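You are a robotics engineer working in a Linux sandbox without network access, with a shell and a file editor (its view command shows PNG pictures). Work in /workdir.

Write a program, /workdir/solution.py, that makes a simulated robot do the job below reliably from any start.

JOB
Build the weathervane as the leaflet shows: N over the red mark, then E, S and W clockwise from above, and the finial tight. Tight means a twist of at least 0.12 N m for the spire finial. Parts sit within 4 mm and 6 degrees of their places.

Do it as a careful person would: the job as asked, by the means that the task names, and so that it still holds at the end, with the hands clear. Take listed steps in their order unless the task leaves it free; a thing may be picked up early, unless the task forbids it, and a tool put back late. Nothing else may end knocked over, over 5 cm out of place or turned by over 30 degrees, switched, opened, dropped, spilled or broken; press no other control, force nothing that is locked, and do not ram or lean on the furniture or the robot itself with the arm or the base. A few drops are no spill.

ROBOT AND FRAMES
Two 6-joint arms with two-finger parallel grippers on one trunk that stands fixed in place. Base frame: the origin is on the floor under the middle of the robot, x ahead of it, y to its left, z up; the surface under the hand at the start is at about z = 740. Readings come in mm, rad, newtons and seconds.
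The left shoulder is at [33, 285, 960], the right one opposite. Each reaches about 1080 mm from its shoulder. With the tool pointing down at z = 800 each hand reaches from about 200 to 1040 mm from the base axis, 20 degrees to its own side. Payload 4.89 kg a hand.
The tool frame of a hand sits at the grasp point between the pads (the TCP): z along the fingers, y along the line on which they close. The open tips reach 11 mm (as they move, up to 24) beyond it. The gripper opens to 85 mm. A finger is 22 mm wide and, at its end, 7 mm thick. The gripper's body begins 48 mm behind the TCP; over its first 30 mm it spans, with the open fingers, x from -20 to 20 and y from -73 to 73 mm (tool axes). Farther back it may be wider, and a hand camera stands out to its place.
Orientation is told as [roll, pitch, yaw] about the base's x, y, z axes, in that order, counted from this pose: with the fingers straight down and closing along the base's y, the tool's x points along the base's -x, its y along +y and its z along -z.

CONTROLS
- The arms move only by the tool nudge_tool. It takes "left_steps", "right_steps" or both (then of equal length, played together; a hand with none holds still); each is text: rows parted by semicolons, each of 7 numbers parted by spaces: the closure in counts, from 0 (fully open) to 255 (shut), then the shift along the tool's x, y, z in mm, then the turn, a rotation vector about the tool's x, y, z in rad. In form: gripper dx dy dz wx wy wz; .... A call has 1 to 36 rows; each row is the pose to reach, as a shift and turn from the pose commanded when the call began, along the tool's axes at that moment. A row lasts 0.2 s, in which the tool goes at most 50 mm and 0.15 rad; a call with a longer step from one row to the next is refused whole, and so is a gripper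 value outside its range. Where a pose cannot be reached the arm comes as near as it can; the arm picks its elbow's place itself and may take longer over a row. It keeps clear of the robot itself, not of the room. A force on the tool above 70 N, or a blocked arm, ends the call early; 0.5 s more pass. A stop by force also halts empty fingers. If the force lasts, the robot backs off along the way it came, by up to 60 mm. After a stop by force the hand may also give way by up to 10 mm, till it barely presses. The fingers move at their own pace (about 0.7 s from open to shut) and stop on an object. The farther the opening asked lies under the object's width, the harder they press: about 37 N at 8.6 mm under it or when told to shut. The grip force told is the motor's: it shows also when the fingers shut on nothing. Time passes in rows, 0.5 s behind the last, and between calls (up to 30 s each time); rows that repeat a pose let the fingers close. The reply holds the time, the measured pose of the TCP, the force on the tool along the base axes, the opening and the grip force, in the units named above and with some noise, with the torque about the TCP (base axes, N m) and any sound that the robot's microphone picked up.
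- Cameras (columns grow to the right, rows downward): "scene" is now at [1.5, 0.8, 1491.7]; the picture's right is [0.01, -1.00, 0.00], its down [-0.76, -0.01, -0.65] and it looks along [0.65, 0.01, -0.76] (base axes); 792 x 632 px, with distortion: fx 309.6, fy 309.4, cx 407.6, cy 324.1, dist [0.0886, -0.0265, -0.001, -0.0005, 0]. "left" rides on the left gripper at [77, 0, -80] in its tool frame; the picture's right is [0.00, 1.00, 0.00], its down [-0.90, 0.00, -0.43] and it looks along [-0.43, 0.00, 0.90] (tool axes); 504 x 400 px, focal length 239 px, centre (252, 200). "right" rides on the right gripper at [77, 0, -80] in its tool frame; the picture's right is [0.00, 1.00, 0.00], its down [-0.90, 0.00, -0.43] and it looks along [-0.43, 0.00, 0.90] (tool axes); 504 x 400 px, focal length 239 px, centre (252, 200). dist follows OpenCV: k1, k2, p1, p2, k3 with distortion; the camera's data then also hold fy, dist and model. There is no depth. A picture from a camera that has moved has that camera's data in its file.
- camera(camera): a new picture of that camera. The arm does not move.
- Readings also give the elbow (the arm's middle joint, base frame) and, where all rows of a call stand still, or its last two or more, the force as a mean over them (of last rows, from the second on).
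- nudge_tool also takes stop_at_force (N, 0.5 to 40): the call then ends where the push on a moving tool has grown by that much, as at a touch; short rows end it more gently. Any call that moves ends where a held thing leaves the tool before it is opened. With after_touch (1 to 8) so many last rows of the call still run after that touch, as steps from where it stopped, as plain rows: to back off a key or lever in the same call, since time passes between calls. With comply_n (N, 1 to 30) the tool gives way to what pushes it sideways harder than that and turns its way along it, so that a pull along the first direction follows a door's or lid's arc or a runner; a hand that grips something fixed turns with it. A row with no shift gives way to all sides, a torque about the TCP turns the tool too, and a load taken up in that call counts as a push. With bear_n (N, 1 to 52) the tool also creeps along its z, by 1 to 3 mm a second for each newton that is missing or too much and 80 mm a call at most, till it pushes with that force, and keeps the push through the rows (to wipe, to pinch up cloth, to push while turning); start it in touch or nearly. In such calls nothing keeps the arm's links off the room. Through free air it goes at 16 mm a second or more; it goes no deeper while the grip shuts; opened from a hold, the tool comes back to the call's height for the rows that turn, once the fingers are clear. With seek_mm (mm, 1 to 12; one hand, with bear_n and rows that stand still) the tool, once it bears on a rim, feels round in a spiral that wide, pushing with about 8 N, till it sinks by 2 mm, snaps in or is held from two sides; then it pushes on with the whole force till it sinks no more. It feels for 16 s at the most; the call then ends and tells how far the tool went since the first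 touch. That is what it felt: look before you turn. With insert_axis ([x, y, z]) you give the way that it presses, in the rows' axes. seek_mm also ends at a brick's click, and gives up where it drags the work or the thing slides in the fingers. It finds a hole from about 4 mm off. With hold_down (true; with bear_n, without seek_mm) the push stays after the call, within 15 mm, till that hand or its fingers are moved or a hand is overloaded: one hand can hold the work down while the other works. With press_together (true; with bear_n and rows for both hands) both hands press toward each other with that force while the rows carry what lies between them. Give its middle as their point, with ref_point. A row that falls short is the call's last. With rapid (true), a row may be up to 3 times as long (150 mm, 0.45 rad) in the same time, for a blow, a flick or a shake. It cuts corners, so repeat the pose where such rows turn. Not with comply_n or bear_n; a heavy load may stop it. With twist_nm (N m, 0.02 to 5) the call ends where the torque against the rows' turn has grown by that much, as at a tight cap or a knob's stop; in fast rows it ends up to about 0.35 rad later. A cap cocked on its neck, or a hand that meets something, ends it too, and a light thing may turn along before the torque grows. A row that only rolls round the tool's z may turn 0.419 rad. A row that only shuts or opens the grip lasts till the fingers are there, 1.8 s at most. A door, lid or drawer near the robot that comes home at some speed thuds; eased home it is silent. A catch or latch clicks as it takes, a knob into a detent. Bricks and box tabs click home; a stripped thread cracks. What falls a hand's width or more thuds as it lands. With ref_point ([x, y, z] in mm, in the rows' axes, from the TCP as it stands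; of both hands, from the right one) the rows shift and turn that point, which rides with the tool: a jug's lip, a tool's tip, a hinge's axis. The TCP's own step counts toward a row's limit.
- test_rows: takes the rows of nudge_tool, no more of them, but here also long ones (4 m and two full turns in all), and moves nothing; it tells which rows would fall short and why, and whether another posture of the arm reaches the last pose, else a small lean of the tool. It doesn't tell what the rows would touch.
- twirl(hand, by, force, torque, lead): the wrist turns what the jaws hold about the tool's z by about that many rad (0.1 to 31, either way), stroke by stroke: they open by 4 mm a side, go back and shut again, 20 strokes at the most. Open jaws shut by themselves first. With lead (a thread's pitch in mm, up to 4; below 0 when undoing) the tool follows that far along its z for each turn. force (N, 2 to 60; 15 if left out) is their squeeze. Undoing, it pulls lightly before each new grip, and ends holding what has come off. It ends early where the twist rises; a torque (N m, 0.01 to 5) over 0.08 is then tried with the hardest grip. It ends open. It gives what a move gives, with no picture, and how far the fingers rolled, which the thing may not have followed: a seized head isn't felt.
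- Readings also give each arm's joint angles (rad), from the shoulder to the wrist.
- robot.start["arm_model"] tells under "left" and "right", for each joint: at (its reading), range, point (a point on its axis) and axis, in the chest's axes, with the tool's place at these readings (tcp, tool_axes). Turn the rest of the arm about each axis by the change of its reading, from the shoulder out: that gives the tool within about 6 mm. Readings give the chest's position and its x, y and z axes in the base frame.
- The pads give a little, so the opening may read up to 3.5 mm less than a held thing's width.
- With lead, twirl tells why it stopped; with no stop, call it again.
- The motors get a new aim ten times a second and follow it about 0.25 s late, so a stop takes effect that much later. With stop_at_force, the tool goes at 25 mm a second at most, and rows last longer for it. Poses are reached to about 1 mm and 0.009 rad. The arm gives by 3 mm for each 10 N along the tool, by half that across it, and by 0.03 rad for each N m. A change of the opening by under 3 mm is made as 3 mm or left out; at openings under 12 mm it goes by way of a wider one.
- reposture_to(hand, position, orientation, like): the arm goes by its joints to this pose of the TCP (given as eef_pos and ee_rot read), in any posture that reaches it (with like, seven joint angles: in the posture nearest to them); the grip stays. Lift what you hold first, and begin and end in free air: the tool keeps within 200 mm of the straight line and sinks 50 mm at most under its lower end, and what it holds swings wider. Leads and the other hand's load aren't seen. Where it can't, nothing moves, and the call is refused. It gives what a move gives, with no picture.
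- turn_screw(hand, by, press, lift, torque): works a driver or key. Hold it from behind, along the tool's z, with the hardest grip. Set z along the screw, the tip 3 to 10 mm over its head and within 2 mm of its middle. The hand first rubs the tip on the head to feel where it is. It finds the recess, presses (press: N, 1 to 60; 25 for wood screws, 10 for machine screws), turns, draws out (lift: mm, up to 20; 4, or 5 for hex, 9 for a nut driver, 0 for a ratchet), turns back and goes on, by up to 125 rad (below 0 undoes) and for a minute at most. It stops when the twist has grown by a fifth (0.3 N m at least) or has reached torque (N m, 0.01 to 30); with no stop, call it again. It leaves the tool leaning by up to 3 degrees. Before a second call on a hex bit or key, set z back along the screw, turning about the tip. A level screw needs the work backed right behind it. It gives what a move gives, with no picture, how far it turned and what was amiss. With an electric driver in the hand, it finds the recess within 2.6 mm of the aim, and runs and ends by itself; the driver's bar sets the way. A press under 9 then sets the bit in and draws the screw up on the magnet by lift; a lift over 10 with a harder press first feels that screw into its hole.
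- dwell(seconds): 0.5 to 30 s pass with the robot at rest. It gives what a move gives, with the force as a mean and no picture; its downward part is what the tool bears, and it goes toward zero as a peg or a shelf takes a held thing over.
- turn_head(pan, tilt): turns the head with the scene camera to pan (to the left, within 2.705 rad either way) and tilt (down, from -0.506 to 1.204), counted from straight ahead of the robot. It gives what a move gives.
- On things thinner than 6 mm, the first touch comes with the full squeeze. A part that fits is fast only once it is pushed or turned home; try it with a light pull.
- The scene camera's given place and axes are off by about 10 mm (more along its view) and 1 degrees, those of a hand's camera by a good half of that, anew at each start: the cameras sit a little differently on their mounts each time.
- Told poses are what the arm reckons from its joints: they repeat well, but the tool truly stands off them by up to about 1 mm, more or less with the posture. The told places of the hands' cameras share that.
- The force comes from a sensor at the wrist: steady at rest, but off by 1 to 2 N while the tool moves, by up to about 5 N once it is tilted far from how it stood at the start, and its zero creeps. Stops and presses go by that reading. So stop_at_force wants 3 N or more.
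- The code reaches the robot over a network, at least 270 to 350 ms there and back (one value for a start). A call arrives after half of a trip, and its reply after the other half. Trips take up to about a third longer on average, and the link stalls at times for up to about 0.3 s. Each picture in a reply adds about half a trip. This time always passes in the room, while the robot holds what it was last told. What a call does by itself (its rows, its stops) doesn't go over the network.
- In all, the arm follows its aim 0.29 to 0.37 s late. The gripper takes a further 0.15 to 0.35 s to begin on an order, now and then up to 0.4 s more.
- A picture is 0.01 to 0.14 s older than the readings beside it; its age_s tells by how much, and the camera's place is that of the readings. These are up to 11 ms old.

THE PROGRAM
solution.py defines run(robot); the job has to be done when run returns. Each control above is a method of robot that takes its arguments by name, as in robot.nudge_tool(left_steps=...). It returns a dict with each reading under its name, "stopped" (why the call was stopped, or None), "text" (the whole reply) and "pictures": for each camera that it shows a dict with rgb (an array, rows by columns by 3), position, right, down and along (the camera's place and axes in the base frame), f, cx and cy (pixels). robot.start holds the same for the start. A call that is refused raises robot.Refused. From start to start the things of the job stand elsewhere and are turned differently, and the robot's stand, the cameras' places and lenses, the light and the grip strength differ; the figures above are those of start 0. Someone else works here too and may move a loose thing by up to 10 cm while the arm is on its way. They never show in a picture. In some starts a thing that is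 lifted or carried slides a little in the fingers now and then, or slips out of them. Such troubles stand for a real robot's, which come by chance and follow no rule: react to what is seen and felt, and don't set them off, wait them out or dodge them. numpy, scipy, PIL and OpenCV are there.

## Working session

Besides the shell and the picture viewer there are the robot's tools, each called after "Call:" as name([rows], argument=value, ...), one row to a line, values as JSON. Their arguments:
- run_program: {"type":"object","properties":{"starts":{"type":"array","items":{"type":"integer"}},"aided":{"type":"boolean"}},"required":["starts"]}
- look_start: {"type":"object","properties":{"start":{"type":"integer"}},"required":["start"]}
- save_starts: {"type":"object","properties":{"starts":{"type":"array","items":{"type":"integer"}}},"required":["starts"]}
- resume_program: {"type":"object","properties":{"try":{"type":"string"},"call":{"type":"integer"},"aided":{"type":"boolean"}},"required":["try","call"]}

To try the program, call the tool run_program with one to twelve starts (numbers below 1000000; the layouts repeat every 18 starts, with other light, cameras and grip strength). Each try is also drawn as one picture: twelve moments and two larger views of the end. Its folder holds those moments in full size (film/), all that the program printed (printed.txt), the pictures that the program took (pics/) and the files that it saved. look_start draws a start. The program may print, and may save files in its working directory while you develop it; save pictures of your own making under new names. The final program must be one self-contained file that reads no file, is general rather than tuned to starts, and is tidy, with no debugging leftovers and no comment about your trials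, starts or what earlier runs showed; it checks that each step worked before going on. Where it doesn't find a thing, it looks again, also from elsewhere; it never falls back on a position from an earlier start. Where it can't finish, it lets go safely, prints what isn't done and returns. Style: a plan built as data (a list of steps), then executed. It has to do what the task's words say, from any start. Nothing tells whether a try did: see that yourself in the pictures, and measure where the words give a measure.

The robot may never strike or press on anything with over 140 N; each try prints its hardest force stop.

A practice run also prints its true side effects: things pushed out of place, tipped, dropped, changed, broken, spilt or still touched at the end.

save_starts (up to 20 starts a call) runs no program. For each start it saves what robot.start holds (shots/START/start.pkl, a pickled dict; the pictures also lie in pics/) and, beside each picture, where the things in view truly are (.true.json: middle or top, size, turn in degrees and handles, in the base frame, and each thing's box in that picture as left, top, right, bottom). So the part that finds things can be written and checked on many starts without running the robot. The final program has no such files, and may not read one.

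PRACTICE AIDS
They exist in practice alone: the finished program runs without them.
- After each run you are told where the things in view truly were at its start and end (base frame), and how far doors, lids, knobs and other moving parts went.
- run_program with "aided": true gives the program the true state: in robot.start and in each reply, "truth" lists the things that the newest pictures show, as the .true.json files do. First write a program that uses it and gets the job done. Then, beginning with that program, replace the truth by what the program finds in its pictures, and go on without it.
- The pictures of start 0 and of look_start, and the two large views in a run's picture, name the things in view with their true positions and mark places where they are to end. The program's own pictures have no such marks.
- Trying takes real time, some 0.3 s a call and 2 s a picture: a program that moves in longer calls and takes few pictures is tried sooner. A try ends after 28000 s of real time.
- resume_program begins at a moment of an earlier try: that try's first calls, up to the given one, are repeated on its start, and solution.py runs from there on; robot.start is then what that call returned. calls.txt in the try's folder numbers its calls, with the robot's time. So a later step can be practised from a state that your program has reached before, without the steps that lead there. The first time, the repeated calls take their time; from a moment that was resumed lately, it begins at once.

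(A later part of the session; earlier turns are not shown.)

```bash
cd /workdir; cmp solution.py dev/final_v4.py && echo same; ls; ls dev; wc -l solution.py; ls tries 2>/dev/null | tail -5
```

```text
same
dev
pics
runs
shots
solution.py
start0
bak1
bak2
bak3
bak4
bak5
bak6
bak7
bak8
bak9
build.py
c2.py
cal.pkl
common.py
digest.py
drop.py
e1.py
e2.py
e3.py
e4.py
final_v1.py
final_v2.py
final_v3.py
final_v4.py
h_drop.py
h_lie.py
h_mem.py
h_why.py
ld.py
m2.sh
md.sh
md1.sh
memlog.sh
mock.py
old_vision.py
pf2.py
pp.py
r160.py
r160b.py
replay.py
res.py
rv.py
s0_dev.py
s1_geometry.py
s2_shapes.py
s3_vision.py
s4_arm.py
s5_world.py
s6_grips.py
s7_look.py
s8_job.py
show.py
sub.py
t1.py
t2.py
t_along.py
t_cal.py
t_drop.py
t_lower.py
t_sg.py
t_sg2.py
t_sunk.py
why.py
x_along.py
x_jam.py
x_short.py
x_t2.py
x_t3.py
x_torque.py
xlib.py
2093 solution.py
```

```bash
cd /workdir; ls runs | tail -14; cat runs/047_start168/printed.txt | head -150
```

```text
046_start146
046_start160
047_start163
047_start164
047_start165
047_start166
047_start168
047_start169
047_start171
047_start172
047_start174
047_start176
047_start177
047_start178
The weathervane is built and its finial is tight.
```

```bash
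cd /workdir/dev; cat s8_job.py
```

```text
# ---------------------------------------------------------------- the plan

Step = namedtuple("Step", "part on place entry twist", defaults=[0])
Handover = namedtuple("Handover", "part grips on", defaults=[None])
Move = namedtuple("Move", "cost arm grip frame")

SOCKET = shift(SOCKET_OUT, 0, SOCKET_TOP)
PLAN = [
    Step("large globe", "foot", shift(z=50), MAST_TOP - 50),
    Step("hub", "foot", shift(z=102), MAST_TOP - 102),
    Step("N", "hub", turn("z", 0) @ SOCKET, PEG),
    Step("E", "hub", turn("z", -90) @ SOCKET, PEG),
    Step("S", "hub", turn("z", 180) @ SOCKET, PEG),
    Step("W", "hub", turn("z", 90) @ SOCKET, PEG),
    Step("small globe", "foot", shift(z=128), MAST_TOP - 128),
    Step("ring", "foot", shift(z=164), MAST_TOP - 164),
    Step("arrow", "foot", shift(z=176), MAST_TOP - 176),
    Step("finial", "foot", shift(z=210.4), MAST_TOP - 210.4, twist=0.2),
]
FEELERS = [np.eye(4), np.eye(4), shift(x=1.5), shift(x=-1.5),
           shift(y=1.2) @ turn("z", 2), shift(y=-1.2) @ turn("z", -2)]
HEAVIEST = 4.2
VANTAGES = [shift(-12, 18), shift(-12, -18), shift(-15), np.eye(4)]


def hover_height(step):
    return step.entry + (8 if step.twist else 12)


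class Planner(Scout):
    """Chooses the arm, the grip and the stopovers by which a part gets to its place."""

    def __init__(self, robot):
        super().__init__(robot)
        self.used = Counter()
        self.dead_ends = []

    def untried(self, frame):
        """Whether the pose differs from those to which no way was found for the part."""
        return all(max(difference(frame, other)) > 25 for other in self.dead_ends)

    def seat(self, step):
        return self.bench.frames[step.on] @ step.place if step.on else step.place

    def table_places(self, name, postures=UPRIGHT, yaws=range(0, 360, 60)):
        """Steps that set a part down on the free spots of the table."""
        obstacles, shape = Obstacles(self.bench.things([name])), SHAPES[name]
        frames = [shift(*spot) @ turn("z", yaw) @ shift(z=-carried(posture, shape.points)[:, 2].min()) @ posture
                  for spot in self.bench.free_spots() for posture in postures for yaw in yaws]
        return [Step(name, None, frame, 10) for frame in frames if obstacles.to_boxes(frame, shape.boxes).min() > 20]

    def places(self, step):
        """The step itself, then stopovers: places from which the part can go on to it with a new grip."""
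        name, onward = step.part, [step]
        yield step
        if name in LETTERS:
            vacant = [other.place for other in PLAN if other.part in LETTERS and other.part not in self.bench.mounted]
            stopovers = [step._replace(place=place @ turn("z", yaw)) for place in vacant for yaw in (0, 90, -90)]
        elif name == "arrow":
            stopovers = [step._replace(place=step.place @ turn("z", yaw)) for yaw in range(45, 360, 45)]
        else:
            stopovers = self.table_places(name, yaws=[0] if name in ROUND else range(0, 360, 60))
        if name in SELF_RIGHTING:
            stopovers += self.table_places(name, [turn("y", 25)])
        for stopover in stopovers:
            if self.best_move(step, self.seat(stopover)):
                onward.append(stopover)
                yield stopover
        if name not in ROUND:
            onward = [Handover(name, {arm: self.onward_grips(arm, onward) for arm in self.arms})]
            yield onward[0]
        if name not in GLOBES:
            fallen = self.table_places(name, [turn("x", a) for a in ([180] if name == "hub" else (90, -90))])
            yield from (lying for lying in fallen if any(self.best_move(place, lying.place) for place in onward[:2]))

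    def onward_grips(self, arm, places):
        """The grips with which the arm can put a part in one of the places, the best first."""
        name = places[0].part
        obstacles, costs = self.obstacles(arm, but=[name]), {}
        for (rank, place), (number, grip) in product(enumerate(places), enumerate(grips(name))):
            if number not in costs and self.best_seat(arm, obstacles, place, grip)[1] is not None:
                costs[number] = grip.cost + 50 * min(rank, 1)
        return [grips(name)[number]._replace(cost=costs[number], tool=other @ grips(name)[number].tool)
                for number in sorted(costs, key=costs.get) for other in symmetries(name)]

    def best_seat(self, arm, obstacles, place, grip, limit=np.inf):
        """The cost of putting the part down with this grip and the pose that it then has; none if it cannot be done."""
        def tightness(tool):
            if place.on and (tool[2, 0] > 0.55 or abs(tool[2, 1]) > 0.3):
                return np.inf
            path = [shift(z=z) @ tool for z in np.linspace(2.5, hover_height(place), 3 + int(place.entry / 25))]
            path += [backed(arm.hand, path[0], back) for back in (25, 50)]
            return obstacles.tightness(arm.hand, path, opening(grip.width) - 4)

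        if isinstance(place, Handover):
            return self.best_meeting(arm, obstacles, place, grip, limit)[:2]
        if not place.on and not self.untried(place.place):
            return limit, None
        if place.twist and (angle_between(-grip.tool[:3, 2], UP) > 4.5 or np.linalg.norm(grip.tool[:2, 3]) > 2.5):
            return limit, None
        return easiest(arm.hand, [self.seat(place) @ other for other in symmetries(place.part)], grip, tightness, limit)

    def best_meeting(self, giver, obstacles, handover, giving, limit=np.inf):
        """The cost of passing the part from this grip to the other hand, its pose then, and that hand's grip."""
        taker, shape = self.other(giver), SHAPES[handover.part]
        hand = Obstacles([Thing(hand_shape(round(gap), True), giving.tool)
                          for gap in (giving.width, opening(giving.width))])
        for taking in handover.grips[taker]:
            path = [taking.tool @ shift(z=-back) for back in (0, 25, 55)]
            if (taking.cost > limit or angle_between(giving.tool[:3, 2], taking.tool[:3, 2]) < 60
                    or min(hand.to_boxes(tool, hand_boxes(opening(taking.width))).min() for tool in path) < 3):
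                continue
            around = self.obstacles(taker, but=[handover.part])
            sides = [(giver, obstacles, giving), (taker, around, taking)]

            def roomy(frame):
                return (self.untried(frame) and obstacles.to_boxes(frame, shape.boxes).min() > 20
                        and all(near.beside(other.hand, frame @ other_grip.tool).clearances(
                            arm.hand, frame @ grip.tool @ shift(z=-back), opening(grip.width)).min() > 20
                            for (arm, near, grip), (other, _, other_grip) in (sides, sides[::-1])
                            for back in (55, 0, 140)))

            for frames in meetings(handover.part, giving, taking):
                costs = [awkwardness(giver.hand, frame @ giving.tool) + awkwardness(taker.hand, frame @ taking.tool)
                         for frame in frames]
                for cost, frame in [(costs[k], frames[k]) for k in np.argsort(costs)[:40] if costs[k] < np.inf]:
                    if roomy(frame):
                        cost += taking.cost
                        return (cost, frame, taking) if cost < limit else (limit, None, None)
        return limit, None, None

    def best_move(self, place, start, anywhere=False):
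        """The arm and grip that best bring the part from a pose to the place, or anywhere; None if there are none."""
        name, best = place.part, Move(np.inf, None, None, None)
        frames = [start @ other for other in symmetries(name)]
        for arm in self.arms:
            obstacles = self.obstacles(arm, but=[name])
            for grip in grips(name):
                def tightness(tool):
                    return (obstacles.tightness(arm.hand, way_in_and_out(tool), opening(grip.width))
                            + obstacles.tightness(arm.hand, [tool], grip.width) / 2)

                cost = grip.cost + 3 * self.used[name, arm.hand, grip.tool.tobytes()]
                taking, frame = easiest(arm.hand, frames, grip, tightness, best.cost - cost)
                if frame is not None and anywhere:
                    return Move(cost + taking, arm, grip, frame)
                if frame is not None:
                    putting, seat = self.best_seat(arm, obstacles, place, grip, best.cost - cost - taking)
                    if seat is not None:
                        best = Move(cost + taking + putting, arm, grip, frame)
        return best if best.arm else None

    def rescue(self, name):
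        """The arm and pinch that best get a part out of a tight spot."""
        frame, best = self.bench.frames[name], Move(np.inf, None, None, None)
        for arm in self.arms:
            around, with_part = self.obstacles(arm, but=[name]), self.obstacles(arm)
            options = [(grip.cost + angle_between(-(frame @ grip.tool)[:3, 2], UP) / 4
                        + 10 * self.used[name, arm.hand, grip.tool.tobytes()], grip) for grip in pinches(name)
                       if (frame @ grip.tool)[2, 2] < -0.1]
            for cost, grip in sorted(options, key=lambda option: option[0]):
                tool = frame @ grip.tool
                cost += awkwardness(arm.hand, tool) if cost < best.cost else 0
                if cost < best.cost and with_part.to_boxes(tool, hand_boxes(opening(grip.width))).min() > 1:
                    cost += (around.tightness(arm.hand, way_in_and_out(tool), opening(grip.width))
                             + around.tightness(arm.hand, [tool], grip.width)) / 3
                    best = min(best, Move(cost, arm, grip, frame), key=lambda move: move.cost)
        if not best.arm:
            raise Trouble(f"there is no grip for the {name}")
        return best

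    def next_move(self, step):
        """The move that takes the part to its place, or else to a stopover; None if there is neither."""
        start = self.bench.frames[step.part]
        places = self.places(step) if self.best_move(step, start, anywhere=True) else ()
        return next(filter(None, (self.best_move(place, start) for place in places)), None)

    def clearing(self, step):
        """A step that sets aside the loose part which keeps the hand from the step's own; None if there is none."""
        frames = self.bench.frames
        for name in [name for name in frames if name not in (*FLAT, *LETTERS, *self.bench.mounted, step.part)]:
            offsets = carried(frames[name], SHAPES[name].points) - frames[step.part][:3, 3]
            if np.linalg.norm(offsets, axis=1).min() < 120:
                frame = frames.pop(name)
                helps = self.next_move(step)
                frames[name] = frame
                for place in self.table_places(name) if helps else ():
                    if self.best_move(place, frame):
                        return place
        return None

    def fitting(self, arm, place):
        """The pose of the held part at the place that suits the present grip; None if none does."""
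        return self.best_seat(arm, self.obstacles(arm), place, arm.grip)[1]

    def last_resorts(self, arm, name):
        """Steps that lay the held part on the table as it hangs under the hand, the easiest first."""
        posture = turn("y", 180) @ pose(arm.load.frame[:3, :3])
        tips = carried(posture @ inverse(arm.load.frame), (0, 0, tip_reach(arm.width)))[2]
        lift = max(0, carried(posture, SHAPES[name].points)[:, 2].min() - tips)
        places = self.table_places(name, [posture], range(0, 360, 90))
        for place in sorted(places, key=lambda place: awkwardness(arm.hand, place.place @ arm.grip.tool)):
            yield place._replace(place=shift(z=lift) @ place.place)


# ---------------------------------------------------------------- the work

class Builder(Planner):
    """Carries out the steps of the plan."""

    def __init__(self, robot):
        super().__init__(robot)
        self.active = self.arms[0]
        self.makeshift = False
        self.tight = False

    def seated(self, step, height=3.0):
        """Whether the part was last seen in its place, or no more than so much above it."""
        seat, frame, middle = self.seat(step), self.bench.frames[step.part], SHAPES[step.part].middle
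        error = carried(frame, middle) - carried(seat, middle)
        if not step.on:
            return np.linalg.norm(error) < 30
        askew = min(difference(seat @ other, frame)[1] for other in symmetries(step.part))
        return np.linalg.norm(error[:2]) < 3.5 and -3.5 < error[2] < height and (askew < 6 or step.part in ROUND)

    def identify(self, step):
        """Inspects the step's part, making sure of a letter by reading it; returns the views."""
        name, frames = step.part, self.bench.frames
        for _ in LETTERS:
            if name not in frames:
                break
            if not self.seated(step, 10):
                move = self.best_move(step, frames[name])
                self.active = move.arm if move else self.arms[int(frames[name][1, 3] < 0)]
            views = self.inspect(self.active, name)
            letter = name in LETTERS and read_letter(frames[name], views)
            if not letter or letter in (name, *self.bench.mounted):
                return views
            swapped = {letter: frames.pop(name), name: frames.pop(letter, None)}
            frames.update({key: frame for key, frame in swapped.items() if frame is not None})
        raise Trouble(f"the {name} was not found")

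    def take(self, name, move, views):
        """Picks the part up, after a last look at it from just outside the grip."""
        arm, grip, middle = move.arm, move.grip, SHAPES[name].middle
        note("move", name, arm.hand, move.cost, grip.tool[:3, 3], grip.width, "slant %.0f" % angle_between(-grip.tool[:3, 2], UP))  # dev
        self.reach_for(name, move)
        view = self.view(arm)
        seen, merit = self.bench.refine(name, move.frame, [view], slack=LOOSE)
        note("before", merit, np.array(difference(seen, move.frame)))  # dev
        if merit < FAIR / 2 or np.linalg.norm(carried(seen, middle) - carried(move.frame, middle)) > 6:
            raise Trouble(f"the {name} has moved")
        frame = levelled(name, self.bench.refine(name, move.frame, views + [view])[0])
        note("final", np.array(difference(frame, move.frame)), against(name, frame))  # dev
        self.grasp(arm, name, frame, grip)
        self.lift(arm, name, frame)

    def lift(self, arm, name, frame):
        """Raises the gripped part clear of what it stood on."""
        on_mast = np.linalg.norm((frame - self.bench.frames["foot"])[:2, 3]) < 10
        height, inside = TABLE + MAST_TOP + 12 - frame[2, 3] if on_mast else 45, arm.aim
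        del self.bench.frames[name]
        self.bench.mirages.clear()
        eased = shift(z=1) @ self.bench.eased(frame) @ inverse(frame) @ inside
        if arm.line(eased, stop_at_force=20) or not self.comes_alone(arm, name, height):
            self.put_back(arm, name, inside)

    def comes_alone(self, arm, name, height):
        """Draws the held part up, weighs it and measures it; tells whether nothing holds it or comes along.

        A letter may wedge in the hub, so it first goes no higher than the hub can while it stays on the mast's square.
        """
        start, frame = arm.aim, arm.tool @ arm.load.frame
        in_hub = name in LETTERS and np.linalg.norm((frame - self.bench.frames["hub"])[:3, 3]) < 60
        for rise in (15, height) if in_hub else (height,):
            stopped = arm.line(shift(z=rise) @ start, 15, stop_at_force=20)
            note("weight", name, arm.tare - arm.rest())  # dev
            if stopped or (arm.tare - arm.rest())[2] > HEAVIEST:
                return False
            view = self.view(arm)
            if in_hub and self.bench.hub_rise(view, rise) > 8:
                return False
        return True

    def put_back(self, arm, name, tool):
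        """Takes a part that does not come away back to where the tool held it, and lets go."""
        arm.line(tool, stop_at_force=8)
        self.bench.enter(name, tool @ arm.load.frame)
        arm.let_go()
        raise Trouble(f"the {name} does not come away")

    def approach(self, arm, frame, grip):
        """Opens the fingers and brings them just outside the grip; tells whether there was a way."""
        arm.set_gap(opening(grip.width))
        return self.travel(arm, [frame @ grip.tool @ shift(z=-55)])

    def reach_for(self, name, move):
        """Brings the move's hand just outside its grip, with the other one out of the way."""
        self.used[name, move.arm.hand, move.grip.tool.tobytes()] += 1
        self.active = move.arm
        self.park(self.other(move.arm))
        if not self.approach(move.arm, move.frame, move.grip):
            raise Trouble(f"the {move.arm.hand} hand has no way to the {name}")

    def grasp(self, arm, name, frame, grip):
        """Goes in and grips; backs out again if the fingers do not close on the part's width."""
        outside, inside, arm.tare = arm.aim, frame @ grip.tool, arm.rest()
        if not arm.line(inside, stop_at_force=8) or difference(arm.tool, inside)[0] < 2.5:
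            held = inverse(arm.tool) @ frame
            arm.set_gap(0)
            note("gap", arm.gap, unscrew(inverse(arm.aim) @ arm.tool) * [1, 1, 1, 57, 57, 57], arm.force)  # dev
            if -3.5 < arm.gap - grip.width < 2.5:
                arm.load, arm.sure, arm.width, arm.misses = Thing(SHAPES[name], held), held, arm.gap, 0
                return
            arm.set_gap(opening(grip.width))
        arm.line(outside, stop_at_force=15)
        raise Trouble(f"the {name} could not be gripped")

    def hand_over(self, giver, handover):
        """Holds the part out, has the other hand grip it, and lets go."""
        taker = self.other(giver)
        self.park(taker)
        for _ in range(5):
            _, planned, grip = self.best_meeting(giver, self.obstacles(giver), handover, giver.grip)
            if planned is None:
                return
            if self.travel(giver, [planned @ giver.grip.tool]):
                self.view(giver)
                frame = giver.tool @ giver.load.frame
                note("HANDOVER", frame[:3, 3], against(handover.part, frame))  # dev
                if giver.slid:
                    return
                if max(difference(planned, frame)) > 5:
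                    continue
                if self.approach(taker, frame, grip):
                    break
            self.dead_ends.append(planned)
        else:
            raise Trouble(f"the hands cannot meet to pass the {handover.part} on")
        self.grasp(taker, handover.part, frame, grip)
        self.active, self.makeshift = taker, False
        giver.let_go()
        self.park(giver)
        self.view(taker)

    def sight(self, arm, step):
        """Measures the held part and what it goes on in one view; tells whether the view showed the latter."""
        views = [self.view(arm)]
        if step.on and not self.bench.update("foot", views, AT_REST):
            return False
        if step.on == "hub":
            self.bench.enter("hub", self.bench.refine("hub", self.bench.frames["hub"], views, slack=ON_MAST)[0])
            note("hub", against("hub", self.bench.frames["hub"]))  # dev
        return True

    def confirm_foot(self, arm):
        """Makes sure from above that the foot still stands where it did; returns the views."""
        foot = self.bench.frames["foot"]
        views = [view for facing in (-35, 35) for view in self.look(arm, carried(foot, (0, 0, 110)), 260, facing, 15)]
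        if not self.bench.update("foot", views, AT_REST):
            raise Trouble("the foot is not where it was")
        return views

    def put(self, arm, step, feeler):
        """Brings the held part over the step's place, a little aside if so told; lets go if it goes home."""
        name, hover, confirmed = step.part, hover_height(step), False

        def above(height):
            return shift(z=height) @ self.seat(step) @ turned @ arm.grip.tool

        note("put", "direct" if any(step is s for s in PLAN) else "STOPOVER %s %.0f %.0f" % (step.place[:3, 3], heading(step.place[:3, 0]), angle_between(step.place[:3, 2], UP)), unscrew(feeler)[:2])  # dev
        self.park(self.other(arm))
        for _ in range(5):
            frame = self.fitting(arm, step)
            if frame is None:
                return
            turned = inverse(self.seat(step)) @ frame @ feeler
            planned = above(hover)
            if not self.travel(arm, [planned @ aside for aside in VANTAGES]):
                if step.on:
                    raise Trouble(f"there is no way to the place of the {name}")
                self.dead_ends.append(step.place)
                return
            seen = self.sight(arm, step)
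            if arm.slid:
                return
            if not seen and not confirmed:
                confirmed = self.confirm_foot(arm)
            elif max(difference(planned, above(hover))) < 5 and arm_skeleton(arm.hand, above(hover)):
                break
        else:
            raise Trouble(f"the {name} does not stay put in the fingers")
        top, arm.tare = above(hover), arm.rest()
        note("spare", arm_skeleton(arm.hand, top).spare)  # dev
        if (arm.line(top, stop_at_force=8) or arm.line(above(step.entry + 4), stop_at_force=8)
                or not self.lower(arm, above(0), step.entry - 1.1 if step.twist else 6)):
            note("MISS")  # dev
            stuck, arm.misses = arm.tool, arm.misses + 1
            if not self.comes_alone(arm, name, (top - arm.aim)[2, 3]):
                self.put_back(arm, name, stuck)
            return
        self.bench.enter(name, self.seat(step))
        if step.twist:
            self.tighten(arm, step)
        arm.let_go()

    def lower(self, arm, home, within):
        """Lowers the held part; tells whether it bears on something no higher than so much above its seat."""
        height = np.inf
        for depth in (2.5, 4.5, 6.5, 8.5):
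            stopped = arm.line(shift(z=-depth) @ home, 2, stop_at_force=11)
            before, height = height, (arm.tool - home)[2, 3]
            note("lower", bool(stopped), arm.force - arm.tare, (arm.tool - home)[:3, 3])  # dev
            if height < within and (stopped or (arm.rest() - arm.tare)[2] > 3):
                return True
            if stopped and before - height < 3:
                break
        return False

    def tighten(self, arm, step):
        """Screws the part down till the wrist feels the step's twist twice in a row, and ends with a firmer turn."""
        arm.load, felt = None, 0
        for _ in range(8):
            stopped = arm.twirl(12, torque=step.twist)
            felt = felt + 1 if stopped and "torque asked for" in stopped else 0
            if felt == 2 or (stopped and not felt):
                break
        self.tight = felt == 2
        if self.tight:
            arm.twirl(1, torque=1.4 * step.twist)

    def retighten(self, step, move):
        """Goes on screwing a part that is on its thread; takes it off again if it has jammed short of its seat."""
        arm, grip = move.arm, move.grip
        frame, jammed, self.tight = move.frame, self.tight, False
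        self.reach_for(step.part, move)
        self.grasp(arm, step.part, frame, grip)
        load, arm.load = arm.load, None
        for _ in range(4 * jammed):
            arm.twirl(-12)
            if arm.gap < grip.width + 2:
                arm.load = load
                return self.lift(arm, step.part, frame)
        self.tighten(arm, step)
        return arm.let_go()

    def deliver(self, arm, step):
        """Takes the held part to the first place that its grip allows: its own, a stopover or any free spot."""
        if arm.slid or arm.misses in (1, 4):
            self.show(arm)
        places = islice(self.places(step), int(arm.misses >= len(FEELERS)), None)
        if self.makeshift:
            places = (place for place in places if not place.on)
        places = chain(places, self.last_resorts(arm, step.part))
        place = next((place for place in places if self.fitting(arm, place) is not None), None)
        if place is None:
            raise Trouble("the part cannot be put down")
        if isinstance(place, Handover):
            self.hand_over(arm, place)
        else:
            self.put(arm, place, FEELERS[arm.misses % len(FEELERS)])

    def advance(self, step):
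        """Takes the next action for a part that is not in a hand; tells whether it is seen to be fitted instead."""
        views = self.identify(step)
        if self.seated(step, 2 if step.twist else 3) and (self.tight or not step.twist):
            return True
        frame = self.bench.frames[step.part]
        if step.twist and self.seated(step, step.entry):
            move = self.best_move(step, pointed(frame, UP))
            if not move:
                raise Trouble(f"there is no grip to turn the {step.part}")
            self.retighten(step, move)
            return False
        move = self.next_move(step)
        clearing = None if move else self.clearing(step)
        if clearing:
            self.carry_out(clearing)
        else:
            self.makeshift = not move
            self.take(step.part, move or self.rescue(step.part), views)
        return False

    def carry_out(self, step):
        """Goes on from whatever state the part is in till it is seen in its place."""
        troubles, self.dead_ends = 0, []
        for _ in range(40):
            try:
                if self.in_doubt:
                    self.take_stock()
                if self.active.load:
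                    self.deliver(self.active, step)
                elif self.advance(step):
                    if step.on:
                        self.bench.enter(step.part, self.seat(step))
                        self.bench.mounted.append(step.part)
                    return
            except Trouble as trouble:
                print(f"Fitting the {step.part}: {trouble}")
                note("TROUBLE", trouble)  # dev
                self.in_doubt, troubles = True, troubles + 1
                if troubles > 7:
                    break
        self.lay_down(step)
        raise Trouble(f"the {step.part} could not be fitted")

    def lay_down(self, step):
        """Sets the step's part down on the table if it is still in a hand."""
        for _ in range(4):
            self.makeshift = True
            if self.active.load:
                with suppress(Trouble):
                    self.deliver(self.active, step)

    def review(self):
        """Looks at the finished build from two sides; returns the steps of letters that are no longer in place."""
        views = self.confirm_foot(self.active)
        doubtful = [step for step in PLAN if step.part in LETTERS
                    and not (self.bench.update(step.part, views) and self.seated(step))]
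        for step in doubtful:
            self.bench.mounted.remove(step.part)
        return doubtful


def run(robot):
    builder = Builder(robot)
    try:
        builder.survey()
        for step in PLAN:
            builder.carry_out(step)
        for step in builder.review():
            builder.carry_out(step)
        print("The weathervane is built and its finial is tight.")
    except Trouble as trouble:
        left = [step.part for step in PLAN if step.part not in builder.bench.mounted]
        print(f"Stopped because {trouble}. Not fitted: {', '.join(left) or 'nothing'}.")
    finally:
        builder.withdraw()
```

```bash
cd /workdir; ls runs/047_start168 | head; ls runs/047_start168/* | head -20; cd dev; cat digest.py | head -30; f=$(ls ../runs/047_start168/*.txt ../runs/047_start168/*/*.txt 2>/dev/null); echo $f
```

```text
calls.txt
film
film.png
log.txt
pics
printed.txt
shots.pkl
solution.py
runs/047_start168/calls.txt
runs/047_start168/film.png
runs/047_start168/log.txt
runs/047_start168/printed.txt
runs/047_start168/shots.pkl
runs/047_start168/solution.py

runs/047_start168/film:
00_0s.png
01_39s.png
02_108s.png
03_140s.png
04_209s.png
05_291s.png
06_406s.png
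07_560s.png
08_772s.png
09_914s.png
10_1077s.png
11_1256s.png
"""python digest.py RUNPREFIX: notable lines of the logs"""
import sys,glob,re,numpy as np
for d in sorted(glob.glob(f'/workdir/runs/{sys.argv[1]}*')):
    L=open(d+'/log.txt').read().splitlines(); print('==',d.split('/')[-1],len(L))
    for l in L:
        t=l.split(' ',1)[1].strip(); show=False
        if re.match(r'TROUBLE|MISS|HANDOVER|no way|put STOP|slid|shown|load hidden|(left|right) LOST',t): show=True
        m=re.match(r'(update \d|load \d|before|check) (-?[\d.]+)',t)
        if m and float(m[2])<(0.42 if t[0]!='c' else 0.35): show=True
        m=re.match(r'(held|final|update|hub)\b.* d\[([^\]]*)\] tilt (\d+)/(\d+) yaw (-?[\d.]+)',t)
        if m:
            e=np.array(m[2].split(),float)
            if np.hypot(*e[:2])>1.6 or abs(e[2])>3.2 or abs(float(m[5]))>2.5 or (abs(int(m[3])-int(m[4]))>4 and int(m[3])+int(m[4])<170): show=True
        m=re.match(r'lower \w+ \[([^\]]*)\] \[([^\]]*)\]',t)
        if m:
            f,e=(np.array(x.split(),float) for x in m.groups())
            if np.hypot(*f[:2])>7 or f[2]>16 or e[2]>4: show=True
        if t.startswith('calibrate') and float(t.split()[3])<0.8: show=True
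        if t.startswith('find'):
            mm=re.search(r'\] \[([^\]]*)\]',t)
            if not mm or min(np.array(mm[1].split(),float))<0.45: show=True
        if show: print('  ',re.sub(r'\s+',' ',l)[:150])
../runs/047_start168/calls.txt ../runs/047_start168/log.txt ../runs/047_start168/printed.txt
```

```bash
cd /workdir; grep -n "" runs/047_start168/log.txt | sed -n 1,140p | cut -c1-170 | sed 's/  */ /g'
```

```text
1:[5] find ['foot'] [0.6] ['foot@[832.1 1.2 740.5]']
2:[5] find ['leaflet'] [0.6] ['leaflet@[ 952.3 -417.6 740.1]']
3:[5] table [ 280. -700. 1126. 588.]
4:[11] calibrate right 6 0.90 [-1.2 -3.5 0.5 -0.1 -0.1 0.2] foot@[829.5 -1.3 740.3]
5:[17] calibrate left 6 0.87 [-3.2 -6.4 -5.1 -0.3 0.6 0.6] foot@[829.3 -1.7 739.9]
6:[17] find ['leaflet'] [0.5] ['leaflet@[ 947.9 -424.5 740.2]']
7:[17] find ['globe board'] [0.8] ['globe board@[711.7 223.8 740.5]']
8:[17] find ['letter board'] [0.7] ['letter board@[ 650. -247.8 739.9]']
9:[17] find ['arrow'] [0.7] ['arrow@[807.6 231.5 771.5]']
10:[17] find ['N', 'E', 'S', 'W'] [0.6 0.6 0.6 0.6] ['W@[ 707.8 -140.9 777.2]', 'N@[ 729.2 -263.6 777.5]', 'S@[ 581. -288.9 777.4]', 'E@[ 559.8 -165.6 777.2]']
11:[17] find ['hub'] [0.8] ['hub@[577.3 34.5 740.9]']
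12:[17] find ['large globe'] [0.9] ['large globe@[874.3 267.1 749.9]']
13:[17] find ['small globe'] [0.9] ['small globe@[748.6 166. 758.6]']
14:[17] find ['finial'] [0.9] ['finial@[486.8 82.6 741.3]']
15:[17] find ['ring'] [0.8] ['ring@[722.1 230. 768.9]']
16:[19] update 2 0.85 [2.7 5.1] large globe@[875. 264.6 750.9]
17:[19] bore 0.42 0.56
18:[20] bore 0.42 0.56
19:[21] bore 0.42 0.56
20:[22] bore 0.42 0.56
21:[23] bore 0.84 0.60
22:[24] bore 1.32 0.63
23:[24] move large globe left 9.81 [-4.9 0. 31. ] 56 slant 44
24:[25] before 0.93 [1.7 2.6]
25:[25] final [2.5 5.4] large globe@[876.4 262.6 751. ]
26:[25] gap 55.50 [-0.1 0.2 -0.3 -0.1 -0.1 0.2] [0.1 0.3 0.3]
27:[25] weight large globe [-0.3 -0.1 1.6]
28:[26] load 1 0.72 [-0. 0.2 0. -0. 0.2 -0. ]
29:[26] held large globe@[876.2 262.7 796.2]
30:[26] put direct [0. 0.]
31:[27] load 1 0.66 [ 0.2 0.2 -0.1 0. 0.2 -0. ]
32:[27] held large globe@[842.9 12.1 980.7]
33:[27] update 1 0.72 [0.4 0. ] foot@[829. -1.9 739.9]
34:[27] spare 179.32
35:[27] left stop row 7: the force [-26.3 0.7 -26.9] [0.6 0.1 1. ]
36:[27] lower True [-0.2 -0.4 2.2] [ 0.2 0.4 171.1]
37:[27] left stop row 5: the force [-27.8 -0.1 -28.6] [1. 0.2 0.8]
38:[27] lower True [ 0.2 -0.3 2. ] [ 0. 0.2 171.1]
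39:[27] MISS
40:[27] weight large globe [0.2 0.2 0.3]
41:[28] load 1 0.68 [ 0.1 0.3 -0.1 0. 0.1 -0. ]
42:[28] held large globe@[829.3 -1.9 970.8]
43:[30] load 2 0.72 [-0.1 0.1 0.1 0. 0.1 -0. ]
44:[30] shown large globe@[544.2 56.5 969. ]
45:[30] put direct [0. 0.]
46:[31] load 1 0.68 [ 0.1 -0. 0. 0. 0.1 -0. ]
47:[31] held large globe@[842.7 11.9 979.7]
48:[31] update 1 0.71 [0.3 0.1] foot@[828.8 -1.7 740. ]
49:[31] spare 180.25
50:[31] left stop row 7: the force [-26.2 0.7 -26.5] [0.7 0.6 0.8]
51:[31] lower True [0.5 0.7 2. ] [ 0.2 0.4 171.2]
52:[31] left stop row 5: the force [-27.9 0.3 -28.6] [1.5 0.5 0.8]
53:[31] lower True [1.3 0.6 2. ] [ 0. 0.5 171.2]
54:[31] MISS
55:[31] weight large globe [-0.2 -0.6 0.1]
56:[32] load 1 0.69 [ 0.1 0. -0. 0. 0.2 -0. ]
57:[32] held large globe@[828.9 -2.6 971.1]
58:[32] put direct [1.5 0. ]
59:[33] load 1 0.69 [ 0.1 -0. 0. 0. 0.2 0. ]
60:[33] held large globe@[845.1 11. 979.5]
61:[33] update 1 0.75 [0.1 0. ] foot@[828.8 -1.7 740. ]
62:[33] spare 178.86
63:[33] left stop row 7: the force [-26.1 -0.1 -26. ] [1.3 0.3 0.7]
64:[33] lower True [ 1.1 -0.2 1.8] [ 0.3 -0.4 170.8]
65:[33] left stop row 5: the force [-27.9 0.3 -28.5] [1.5 0.4 0.9]
66:[33] lower True [ 1.3 -0.1 2. ] [ 0.1 -0.3 170.8]
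67:[33] MISS
68:[33] weight large globe [-0.5 0.2 0.2]
69:[34] load 1 0.68 [0.1 0. 0. 0. 0.1 0. ]
70:[34] held large globe@[830.3 -2.7 971.1]
71:[34] put direct [-1.5 0. ]
72:[35] load 1 0.67 [ 0.1 0. 0. 0. 0.2 -0. ]
73:[35] held large globe@[841.4 12.2 979.6]
74:[35] update 1 0.70 [0.2 0. ] foot@[829. -1.6 740. ]
75:[35] spare 181.72
76:[35] left stop row 6: the force [-26.4 0. -26.5] [0.4 0.3 0.9]
77:[35] lower True [0. 0.3 2.1] [ 0.1 -0.2 171. ]
78:[35] left stop row 5: the force [-27.7 0.1 -28.6] [1.1 0.5 1.7]
79:[35] lower True [0.7 0.5 2.9] [ -0.3 -0.1 170.9]
80:[35] MISS
81:[35] weight large globe [-0.5 -0.3 0.1]
82:[36] load 1 0.68 [0.1 0. 0. 0. 0.1 0. ]
83:[36] held large globe@[827.8 -0.8 971.5]
84:[38] load 2 0.74 [-0.1 0. 0.1 0. 0.1 0. ]
85:[38] shown large globe@[543.9 57.1 971. ]
86:[38] put direct [0. 1.2]
87:[39] load 1 0.67 [ 0.1 -0.1 -0. 0. 0.1 -0. ]
88:[39] held large globe@[842.8 13.3 979.5]
89:[39] update 1 0.73 [0.3 0. ] foot@[828.7 -1.6 740. ]
90:[39] spare 179.99
91:[39] left stop row 7: the force [-27. -0.2 -26.1] [1. 0.2 0.4]
92:[39] lower True [0.3 0.1 1.6] [ 0.6 -0.6 171.1]
93:[39] left stop row 5: the force [-27.8 0.2 -28.5] [0.8 0.1 1.2]
94:[39] lower True [0.1 0. 2.4] [ 0.2 -0.5 171. ]
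95:[39] MISS
96:[39] weight large globe [-0.1 -0.2 0.7]
97:[40] load 1 0.67 [ 0.1 -0. -0. 0. 0.2 0. ]
98:[40] held large globe@[829.3 -1. 971.2]
99:[40] put direct [ 0. -1.2]
100:[41] load 1 0.68 [ 0.1 -0. -0. 0. 0.1 0. ]
101:[41] held large globe@[843.1 11.8 979.3]
102:[41] update 1 0.69 [0.3 0. ] foot@[828.8 -1.3 740. ]
103:[41] spare 182.08
104:[41] left stop row 7: the force [-26.1 0.8 -25.9] [1. 0. 1.]
105:[41] lower True [0.7 0.2 2.6] [ 0.5 0.5 170.8]
106:[41] left stop row 6: the force [-27.9 0.3 -28.4] [ 1.3 -0.2 1.2]
107:[41] lower True [1. 0. 2.8] [ 0.2 0.6 170.8]
108:[41] MISS
109:[41] weight large globe [-0.2 -0.1 -0.2]
110:[42] load 1 0.69 [ 0.1 -0. -0. 0. 0.1 -0. ]
111:[42] held large globe@[828.5 -2.3 971.2]
112:[42] put STOPOVER [440. 400. 740.] 0 0 [0. 0.]
113:[43] load 1 0.72 [-0. -0.1 -0. 0. 0.2 -0. ]
114:[43] held large globe@[460.6 401.2 775.9]
115:[43] spare 596.82
116:[43] lower False [0.6 0.2 1.8] [0.8 2.3 1.9]
117:[43] lower False [0.1 0.9 7.7] [-0. 1.9 1.7]
118:[45] update 2 0.39 [1.9 2.2] large globe@[439. 401.3 740.9]
119:[45] bore 0.23 0.33
120:[46] bore 0.71 0.66
121:[46] update 3 0.84 [1.8 2.8] large globe@[425.3 418.7 754.3]
122:[46] move large globe left 10.81 [-5.5 0. 30.3] 56 slant 52
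123:[47] before 0.94 [0.4 3.1]
124:[47] final [0.9 3.3] large globe@[425.5 419.2 754.9]
125:[47] gap 55.90 [ 0.3 -0.1 -0.5 0. -0.1 0.1] [0.4 0.4 0.5]
126:[47] weight large globe [-0.1 0.2 1.7]
127:[48] load 1 0.77 [-0.2 -0. -0.4 0. 0. -0. ]
128:[48] held large globe@[426.1 420. 800.7]
129:[48] put direct [0. 0.]
130:[49] load 1 0.70 [ 0.1 -0.1 -0.4 0. 0. 0. ]
131:[49] held large globe@[842.2 13. 978.6]
132:[49] update 1 0.51 [0.5 0. ] foot@[828.3 -1.5 740. ]
133:[49] spare 199.92
134:[49] lower False [ 3.2 -0.5 8. ] [ 0.8 -0.1 0.6]
135:[51] update 2 0.62 [0.6 0.8] large globe@[828.7 -1.9 790.3]
136:[53] update 2 0.84 [0.8 0.3] hub@[577.1 33.9 740.4]
137:[53] move hub left 20.41 [-8.8 0. 26.6] 77 slant 35
138:[54] before 0.82 [1.3 0.5]
139:[54] final [0. 0.] hub@[577.1 33.8 740. ]
140:[54] gap 77.10 [ 0.3 0.2 0.4 -0. 0.1 0.1] [ 0.1 -0.5 0.2]
```

```bash
cd /workdir/dev; cat s7_look.py; cat c2.py
```

```text
# ---------------------------------------------------------------- looking round

KINDS = [["globe board"], ["letter board"], ["arrow"], list(LETTERS), ["hub"], ["large globe"], ["small globe"],
         ["finial"], ["ring"]]
OVER_ALL, OVER_PARTS = 1030.0, 830.0


def parking(hand):
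    return [tool_pose((450, SIDE[hand] * y, 1180)) for y in range(460, 270, -20)]


class Scout:
    """Moves the arms through free air and keeps the knowledge of the bench up to date."""

    def __init__(self, robot):
        self.arms = [Arm(robot, hand) for hand in SIDE]
        self.bench = Bench()
        self.floor = OVER_ALL
        self.in_doubt = False
        DEV["builder"] = self  # dev

    def other(self, arm):
        return self.arms[arm is self.arms[0]]

    def obstacles(self, arm, other_tool=None, but=()):
        """What the arm has to keep clear of, with the other hand at this pose or else parked."""
        other = self.other(arm)
        held = [Thing(other.load.shape, other_tool @ other.load.frame)] if other.load and other_tool is not None else []
        other_tool = parking(other.hand)[0] if other_tool is None else other_tool
        things = self.bench.things(but) + held + [Thing(hand_shape(round(other.gap), True), other_tool)]
        return Obstacles(things, self.floor, self.bench.table, arm_skeleton(other.hand, other_tool, False).balls)

    def travel(self, arm, goals, margin=0):
        """Goes to the first of the goals to which there is a clear way; tells whether there was one."""
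        obstacles = self.obstacles(arm, self.other(arm).tool)
        for room in (15, 5):
            free = (goal for goal in goals if obstacles.clearances(arm.hand, goal, arm.gap, arm.load).min() > margin)
            for goal in islice(free, 4):
                poses = obstacles.way(arm.hand, arm.aim, goal, arm.gap, arm.load, room)
                if poses:
                    arm.follow(poses)
                    return True
        note("no way", arm.hand, goals[0][:3, 3])  # dev
        return False

    def park(self, arm):
        if SIDE[arm.hand] * arm.aim[1, 3] < 270 or arm.aim[2, 3] < 1170:
            self.travel(arm, parking(arm.hand), 10)

    def withdraw(self):
        """Takes both hands away from the work, the lower one first."""
        for arm in sorted(self.arms, key=lambda arm: arm.aim[2, 3]):
            with suppress(Trouble):
                self.park(arm)

    def view(self, arm):
        """A new view. What the hand holds is measured in it, and from then on counts as a part of the hand."""
        view = arm.view()
        if arm.load:
            arm.load = measured(Thing(arm.load.shape, arm.sure), [view], self.bench.things()) or arm.load
            note("  held", against([n for n in SHAPES if SHAPES[n] is arm.load.shape][0], view.tool @ arm.load.frame))  # dev
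            view.hand.append(Thing(arm.load.shape, view.tool @ arm.load.frame))
        return view

    def show(self, arm):
        """Holds the part up and measures it with both hands' cameras at once."""
        other, side = self.other(arm), SIDE[arm.hand]
        goals = [shift(x, 60 * side, 1000) @ turn("z", yaw - heading(arm.aim[:3, 1])) @ pose(arm.aim[:3, :3])
                 for x in (620, 540) for yaw in (40, 140, 220, 320)]
        if self.travel(arm, sorted(goals, key=lambda goal: awkwardness(arm.hand, goal)), 15):
            views = [arm.view()]
            views += self.glance(other, carried(arm.tool @ arm.load.frame, arm.load.shape.middle), 190, 90 * side, 45)
            for view in views[1:]:
                view.hand += views[0].hand
            arm.load = measured(arm.load, views, self.bench.things()) or arm.load
            note("  shown", against([n for n in SHAPES if SHAPES[n] is arm.load.shape][0], arm.tool @ arm.load.frame))  # dev
        arm.sure = arm.load.frame
        self.park(other)

    def look(self, arm, *vantage):
        """A glance, with the other arm out of the way."""
        self.park(self.other(arm))
        return self.glance(arm, *vantage)

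    def glance(self, arm, target, distance, facing, slant):
        """A list with a view of the target as nearly from there as the arm can take it; else an empty one."""
        options = sorted(product(range(-180, 180, 20), {slant, 0, 15, 25, 45}, (1, 1.3, 1.7, 2.4)),
                         key=lambda o: abs(o[0]) / 20 + abs(o[1] - slant) / 10 + (o[2] - 1) * 5)
        goals = [view_pose(target, distance * far, facing + aside, lean) for aside, lean, far in options]
        return [self.view(arm)] if self.travel(arm, goals, 15) else []

    def overview(self, stations=((520, 330), (800, 300), (680, 60)), height=1090, facing=0):
        """Views of the whole table from above."""
        views = []
        for arm in sorted(self.arms, key=lambda arm: arm.aim[2, 3]):
            side = SIDE[arm.hand]
            self.park(self.other(arm))
            for x, y in stations:
                goals = [tool_pose((x - back, side * (y - back), height), side * facing, -10) for back in (0, 40, 80)]
                if self.travel(arm, goals, 20):
                    views.append(self.view(arm))
        if not views:
            raise Trouble("neither hand has a way to look over the table")
        return views

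    def calibrate(self, arm, views):
        """Learns how the arm's camera sits, from views of the foot on several sides; returns those views."""
        side, foot = SIDE[arm.hand], self.bench.frames["foot"]
        close = []
        for height, *how in ((50, 290, 0, 0), (50, 290, 85 * side, 0), (90, 220, 35 * side, 35),
                             (90, 220, -50 * side, 35), (160, 170, -50 * side, 45), (50, 290, -85 * side, 0)):
            close += self.look(arm, carried(foot, (0, 0, height)), *how)
        own = close + [view for view in views if view.camera is arm.camera]
        foot, matched = fit(Thing(SHAPES["foot"], foot), own, [], (15, 15, 0.5, 0.01, 0.01, 5),
                            reaches=(16, 12, 8, 6, 4, 3, 2, 2), camera=arm.camera)
        note("calibrate", arm.hand, len(close), matched, unscrew(arm.camera.correction) * [1, 1, 1, 57, 57, 57], against("foot", foot))  # dev
        if matched < 0.7:
            arm.camera.correction = np.eye(4)
            raise Trouble(f"the {arm.hand} camera's pictures of the foot do not agree")
        self.bench.enter("foot", foot)
        return close

    def survey(self):
        """Finds everything on the table, beginning anew from other sides if the pictures do not serve."""
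        for facing in (0, 40, -30, 20):
            try:
                return self.map_table(facing)
            except Trouble as trouble:
                print(f"Looking round: {trouble}")
                note("TROUBLE", trouble)  # dev
                self.withdraw()
        raise Trouble("the table could not be made out")

    def map_table(self, facing):
        """Finds the table's edges and the larger things, calibrates the cameras and then seeks the parts."""
        self.floor, self.bench = OVER_ALL, Bench()
        views = self.overview(facing=facing)
        for arm in self.arms:
            arm.camera.balance([view for view in views if view.camera is arm.camera])
        self.bench.find_edges(views)
        for name in ("foot", "leaflet"):
            if not self.bench.find([name], views, least=0.05):
                raise Trouble(f"the {name} was not found")
        note("table", self.bench.table.ravel())  # dev
        self.floor = OVER_PARTS
        for arm in self.arms[::-1]:
            views += self.calibrate(arm, views)[::3]
        self.bench.find(["leaflet"], views)
        for names in KINDS:
            self.bench.find(names, views)
        self.seek(views)

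    def take_stock(self):
        """Looks over the whole table again after something unforeseen."""
        self.floor = OVER_ALL
        views = self.overview()
        self.bench.check(views)
        self.seek(views)
        self.in_doubt = False

    def missing(self, names):
        held = [arm.load.shape for arm in self.arms if arm.load]
        return [name for name in names if name not in self.bench.frames and SHAPES[name] not in held]

    def seek(self, views):
        """Seeks what is missing: in the given views, then at its board and last place, then all over the table."""
        def nearby():
            boards = [board for board, stock in STOCK.items() if any(self.missing(names) for names, _ in stock)]
            places = [place for name, place in self.bench.last_seen.items() if name in boards or self.missing([name])]
            return [view for x, y, _ in places for facing, slant in ((0, 0), (50, 25), (-50, 25))
                    for view in self.look(self.arms[int(y < 0)], np.array([x, y, TABLE]), 260, facing, slant)]

        def all_over():
            return self.overview(((430, 400), (650, 420), (880, 330), (880, 80), (470, 100)), 990, 30)

        self.floor = OVER_PARTS
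        for more in (lambda: views, nearby, all_over):
            fresh = more() if self.missing(SHAPES) else []
            for names in filter(None, map(self.missing, KINDS if fresh else [])):
                self.bench.find(names, fresh, ANYHOW)
        self.floor = TABLE
        if self.missing(SHAPES):
            self.bench.mirages.clear()

    def inspect(self, arm, name):
        """Measures a part from close by on two sides, and on others where it is not seen well; returns the views."""
        frame, side = self.bench.frames[name], SIDE[arm.hand]
        target = carried(frame, (35, 0, 15) if name in LETTERS else SHAPES[name].middle)
        raised, slant = target[2] > TABLE + 65, 22 if name == "ring" else 45
        if name in (*LETTERS, "arrow"):
            across = wrapped(heading(frame[:3, 0]) + 90, 180)
            sides = [(across, 30), (across - 90 * np.sign(across), 0)]
        else:
            sides = [(-40 * side, slant), (30 * side, slant)] if raised else [(-45 * side, 30), (45 * side, 0)]
        arm.set_gap(FULL_GAP)
        for aside, distance in ((0, 160), (-45 * side, 200)):
            views = [view for facing, slant in sides
                     for view in self.look(arm, target, distance, facing + aside, slant)]
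            if self.bench.update(name, views):
                return self.find_bore(arm, name, views) if name in GLOBES and not raised else views
        self.bench.disbelieve(name)
        raise Trouble(f"the {name} is not where it was")

    def find_bore(self, arm, name, views):
        """Looks at a globe from more sides till its bore is seen; returns all views."""
        for facing in (45, 0, -90, 100, -140, None):
            frame = self.bench.frames[name]
            turned = bore_seen(Thing(SHAPES[name], frame), views)
            if turned is not None:
                self.bench.enter(name, turned)
                self.bench.update(name, views)
                break
            if facing is not None:
                views += self.look(arm, carried(frame, SHAPES[name].middle), 160, facing * SIDE[arm.hand], 40)
        return views
import pickle,sys,os,time
D_='/workdir/dev/'
exec(''.join(open(D_+f).read() for f in ('s1_geometry.py','s2_shapes.py','s3_vision.py','s4_arm.py')+(('s5_world.py',) if os.path.exists(D_+'s5_world.py') else ())))
np.set_printoptions(precision=2,suppress=True,linewidth=170)
NAMES={'foot':'weathervane foot','large globe':'large globe','hub':'compass hub','small globe':'small globe','ring':'nylon bearing ring','arrow':'wind arrow','N':'north arm','E':'east arm','S':'south arm','W':'west arm','finial':'spire finial','globe board':'globe board','letter board':'letter board','leaflet':'weathervane leaflet'}
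CAL=pickle.load(open('/workdir/dev/cal.pkl','rb'))
def loadall(r,cal=True):
    D=pickle.load(open(r+'/data.pkl','rb')); cams={h:Camera() for h in SIDE}; V=[]
    for p in D:
        v=View(p,cams[p['hand']],p['tool'][:3,3],p['gap']); v.tag=p['tag']; v.side=p['hand']; v.truth=p.get('truth'); v.rgb=p['rgb']; V.append(v)
    for h in cams:
        if cal: cams[h].correction=CAL[r][0][h]
        cams[h].balance([v for v in V if v.side==h and v.tag=='survey'])
    return V,CAL[r][1],cams
def overlay(v,scene,sc=4,crop=None,pad=12,size=None,draw=True,others=()):
    Os=[v.outline(Thing(*t),[x for x in scene if x is not t]+list(others)) for t in scene]; Os=[o for o in Os if o]
    P=np.vstack([o.pixels for o in Os]) if Os else np.array([[252,200.]])
    if crop is None:
        c=(P.min(0)+P.max(0))/2; r=(P.max(0)-P.min(0)).max()/2+pad; crop=np.r_[c-r,c+r]
    if size: sc=size/(crop[2]-crop[0])
    W,H=int(round((crop[2]-crop[0])*sc)),int(round((crop[3]-crop[1])*sc))
    M=np.array([[-sc,0,crop[2]*sc],[0,-sc,crop[3]*sc]],float)
    im=cv2.warpAffine(v.smooth[:,:,::-1].astype(np.uint8),M,(W,H),flags=cv2.INTER_CUBIC)
    if draw:
      for q in P@M[:,:2].T+M[:,2]: cv2.circle(im,(int(round(q[0])),int(round(q[1]))),0 if sc<3 else 1,(255,255,0),-1)
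    return im
def sheet(ims,cols,out='/tmp/a.png'):
    H=max(i.shape[0] for i in ims);W=max(i.shape[1] for i in ims)
    ims=[np.pad(i,((0,H-i.shape[0]),(0,W-i.shape[1]),(0,0))) for i in ims]
    while len(ims)%cols: ims.append(ims[0]*0)
    cv2.imwrite(out,np.vstack([np.hstack(ims[i:i+cols]) for i in range(0,len(ims),cols)]))
COL=np.array([(60,100,150),(0,80,255),(0,255,255),(0,255,0),(255,0,255),(255,0,0),(255,255,255),(255,200,100),(0,110,0)])
def painted(v): return (np.einsum('phw,pc->hwc',v.paints,COL).clip(0,255)*(0.4+0.6*v.open[...,None])).astype(np.uint8)[::-1,::-1]
import glob,json
def shots(r):
    r=glob.glob(f'/workdir/runs/{r}*')[0]; S=[];f=open(r+'/shots.pkl','rb')
    try:
        while 1: S.append(pickle.load(f))
    except EOFError: pass
    ps=[p for p in sorted(glob.glob(r+'/pics/*.png'),key=lambda p:int(os.path.basename(p).split('_')[0])) if not os.path.basename(p).startswith('000_') and 'scene' not in p]
    ps=ps[len(ps)-len(S):]
    last={p['hand']:p for p in S}; cams={h:Camera() for h in SIDE}
    for h in last: cams[h].correction=last[h]['correction']; cams[h].tone=last[h]['tone']
    class L:
        def __len__(s): return len(S)
        def __getitem__(s,i):
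            if isinstance(i,slice): return [s[k] for k in range(*i.indices(len(S)))]
            p=dict(S[i],rgb=cv2.imread(ps[i])[:,:,::-1]); v=View(p,cams[p['hand']],p['tool'][:3,3],p['gap']); v.p=p; v.frames=p['frames']; v.name=os.path.basename(ps[i]); return v
    return L()
def full(v,extra=(),sc=1,crop=(0,0,504,400)): return overlay(v,[(SHAPES[n],f) for n,f in v.frames.items()]+list(extra),sc,crop)
```

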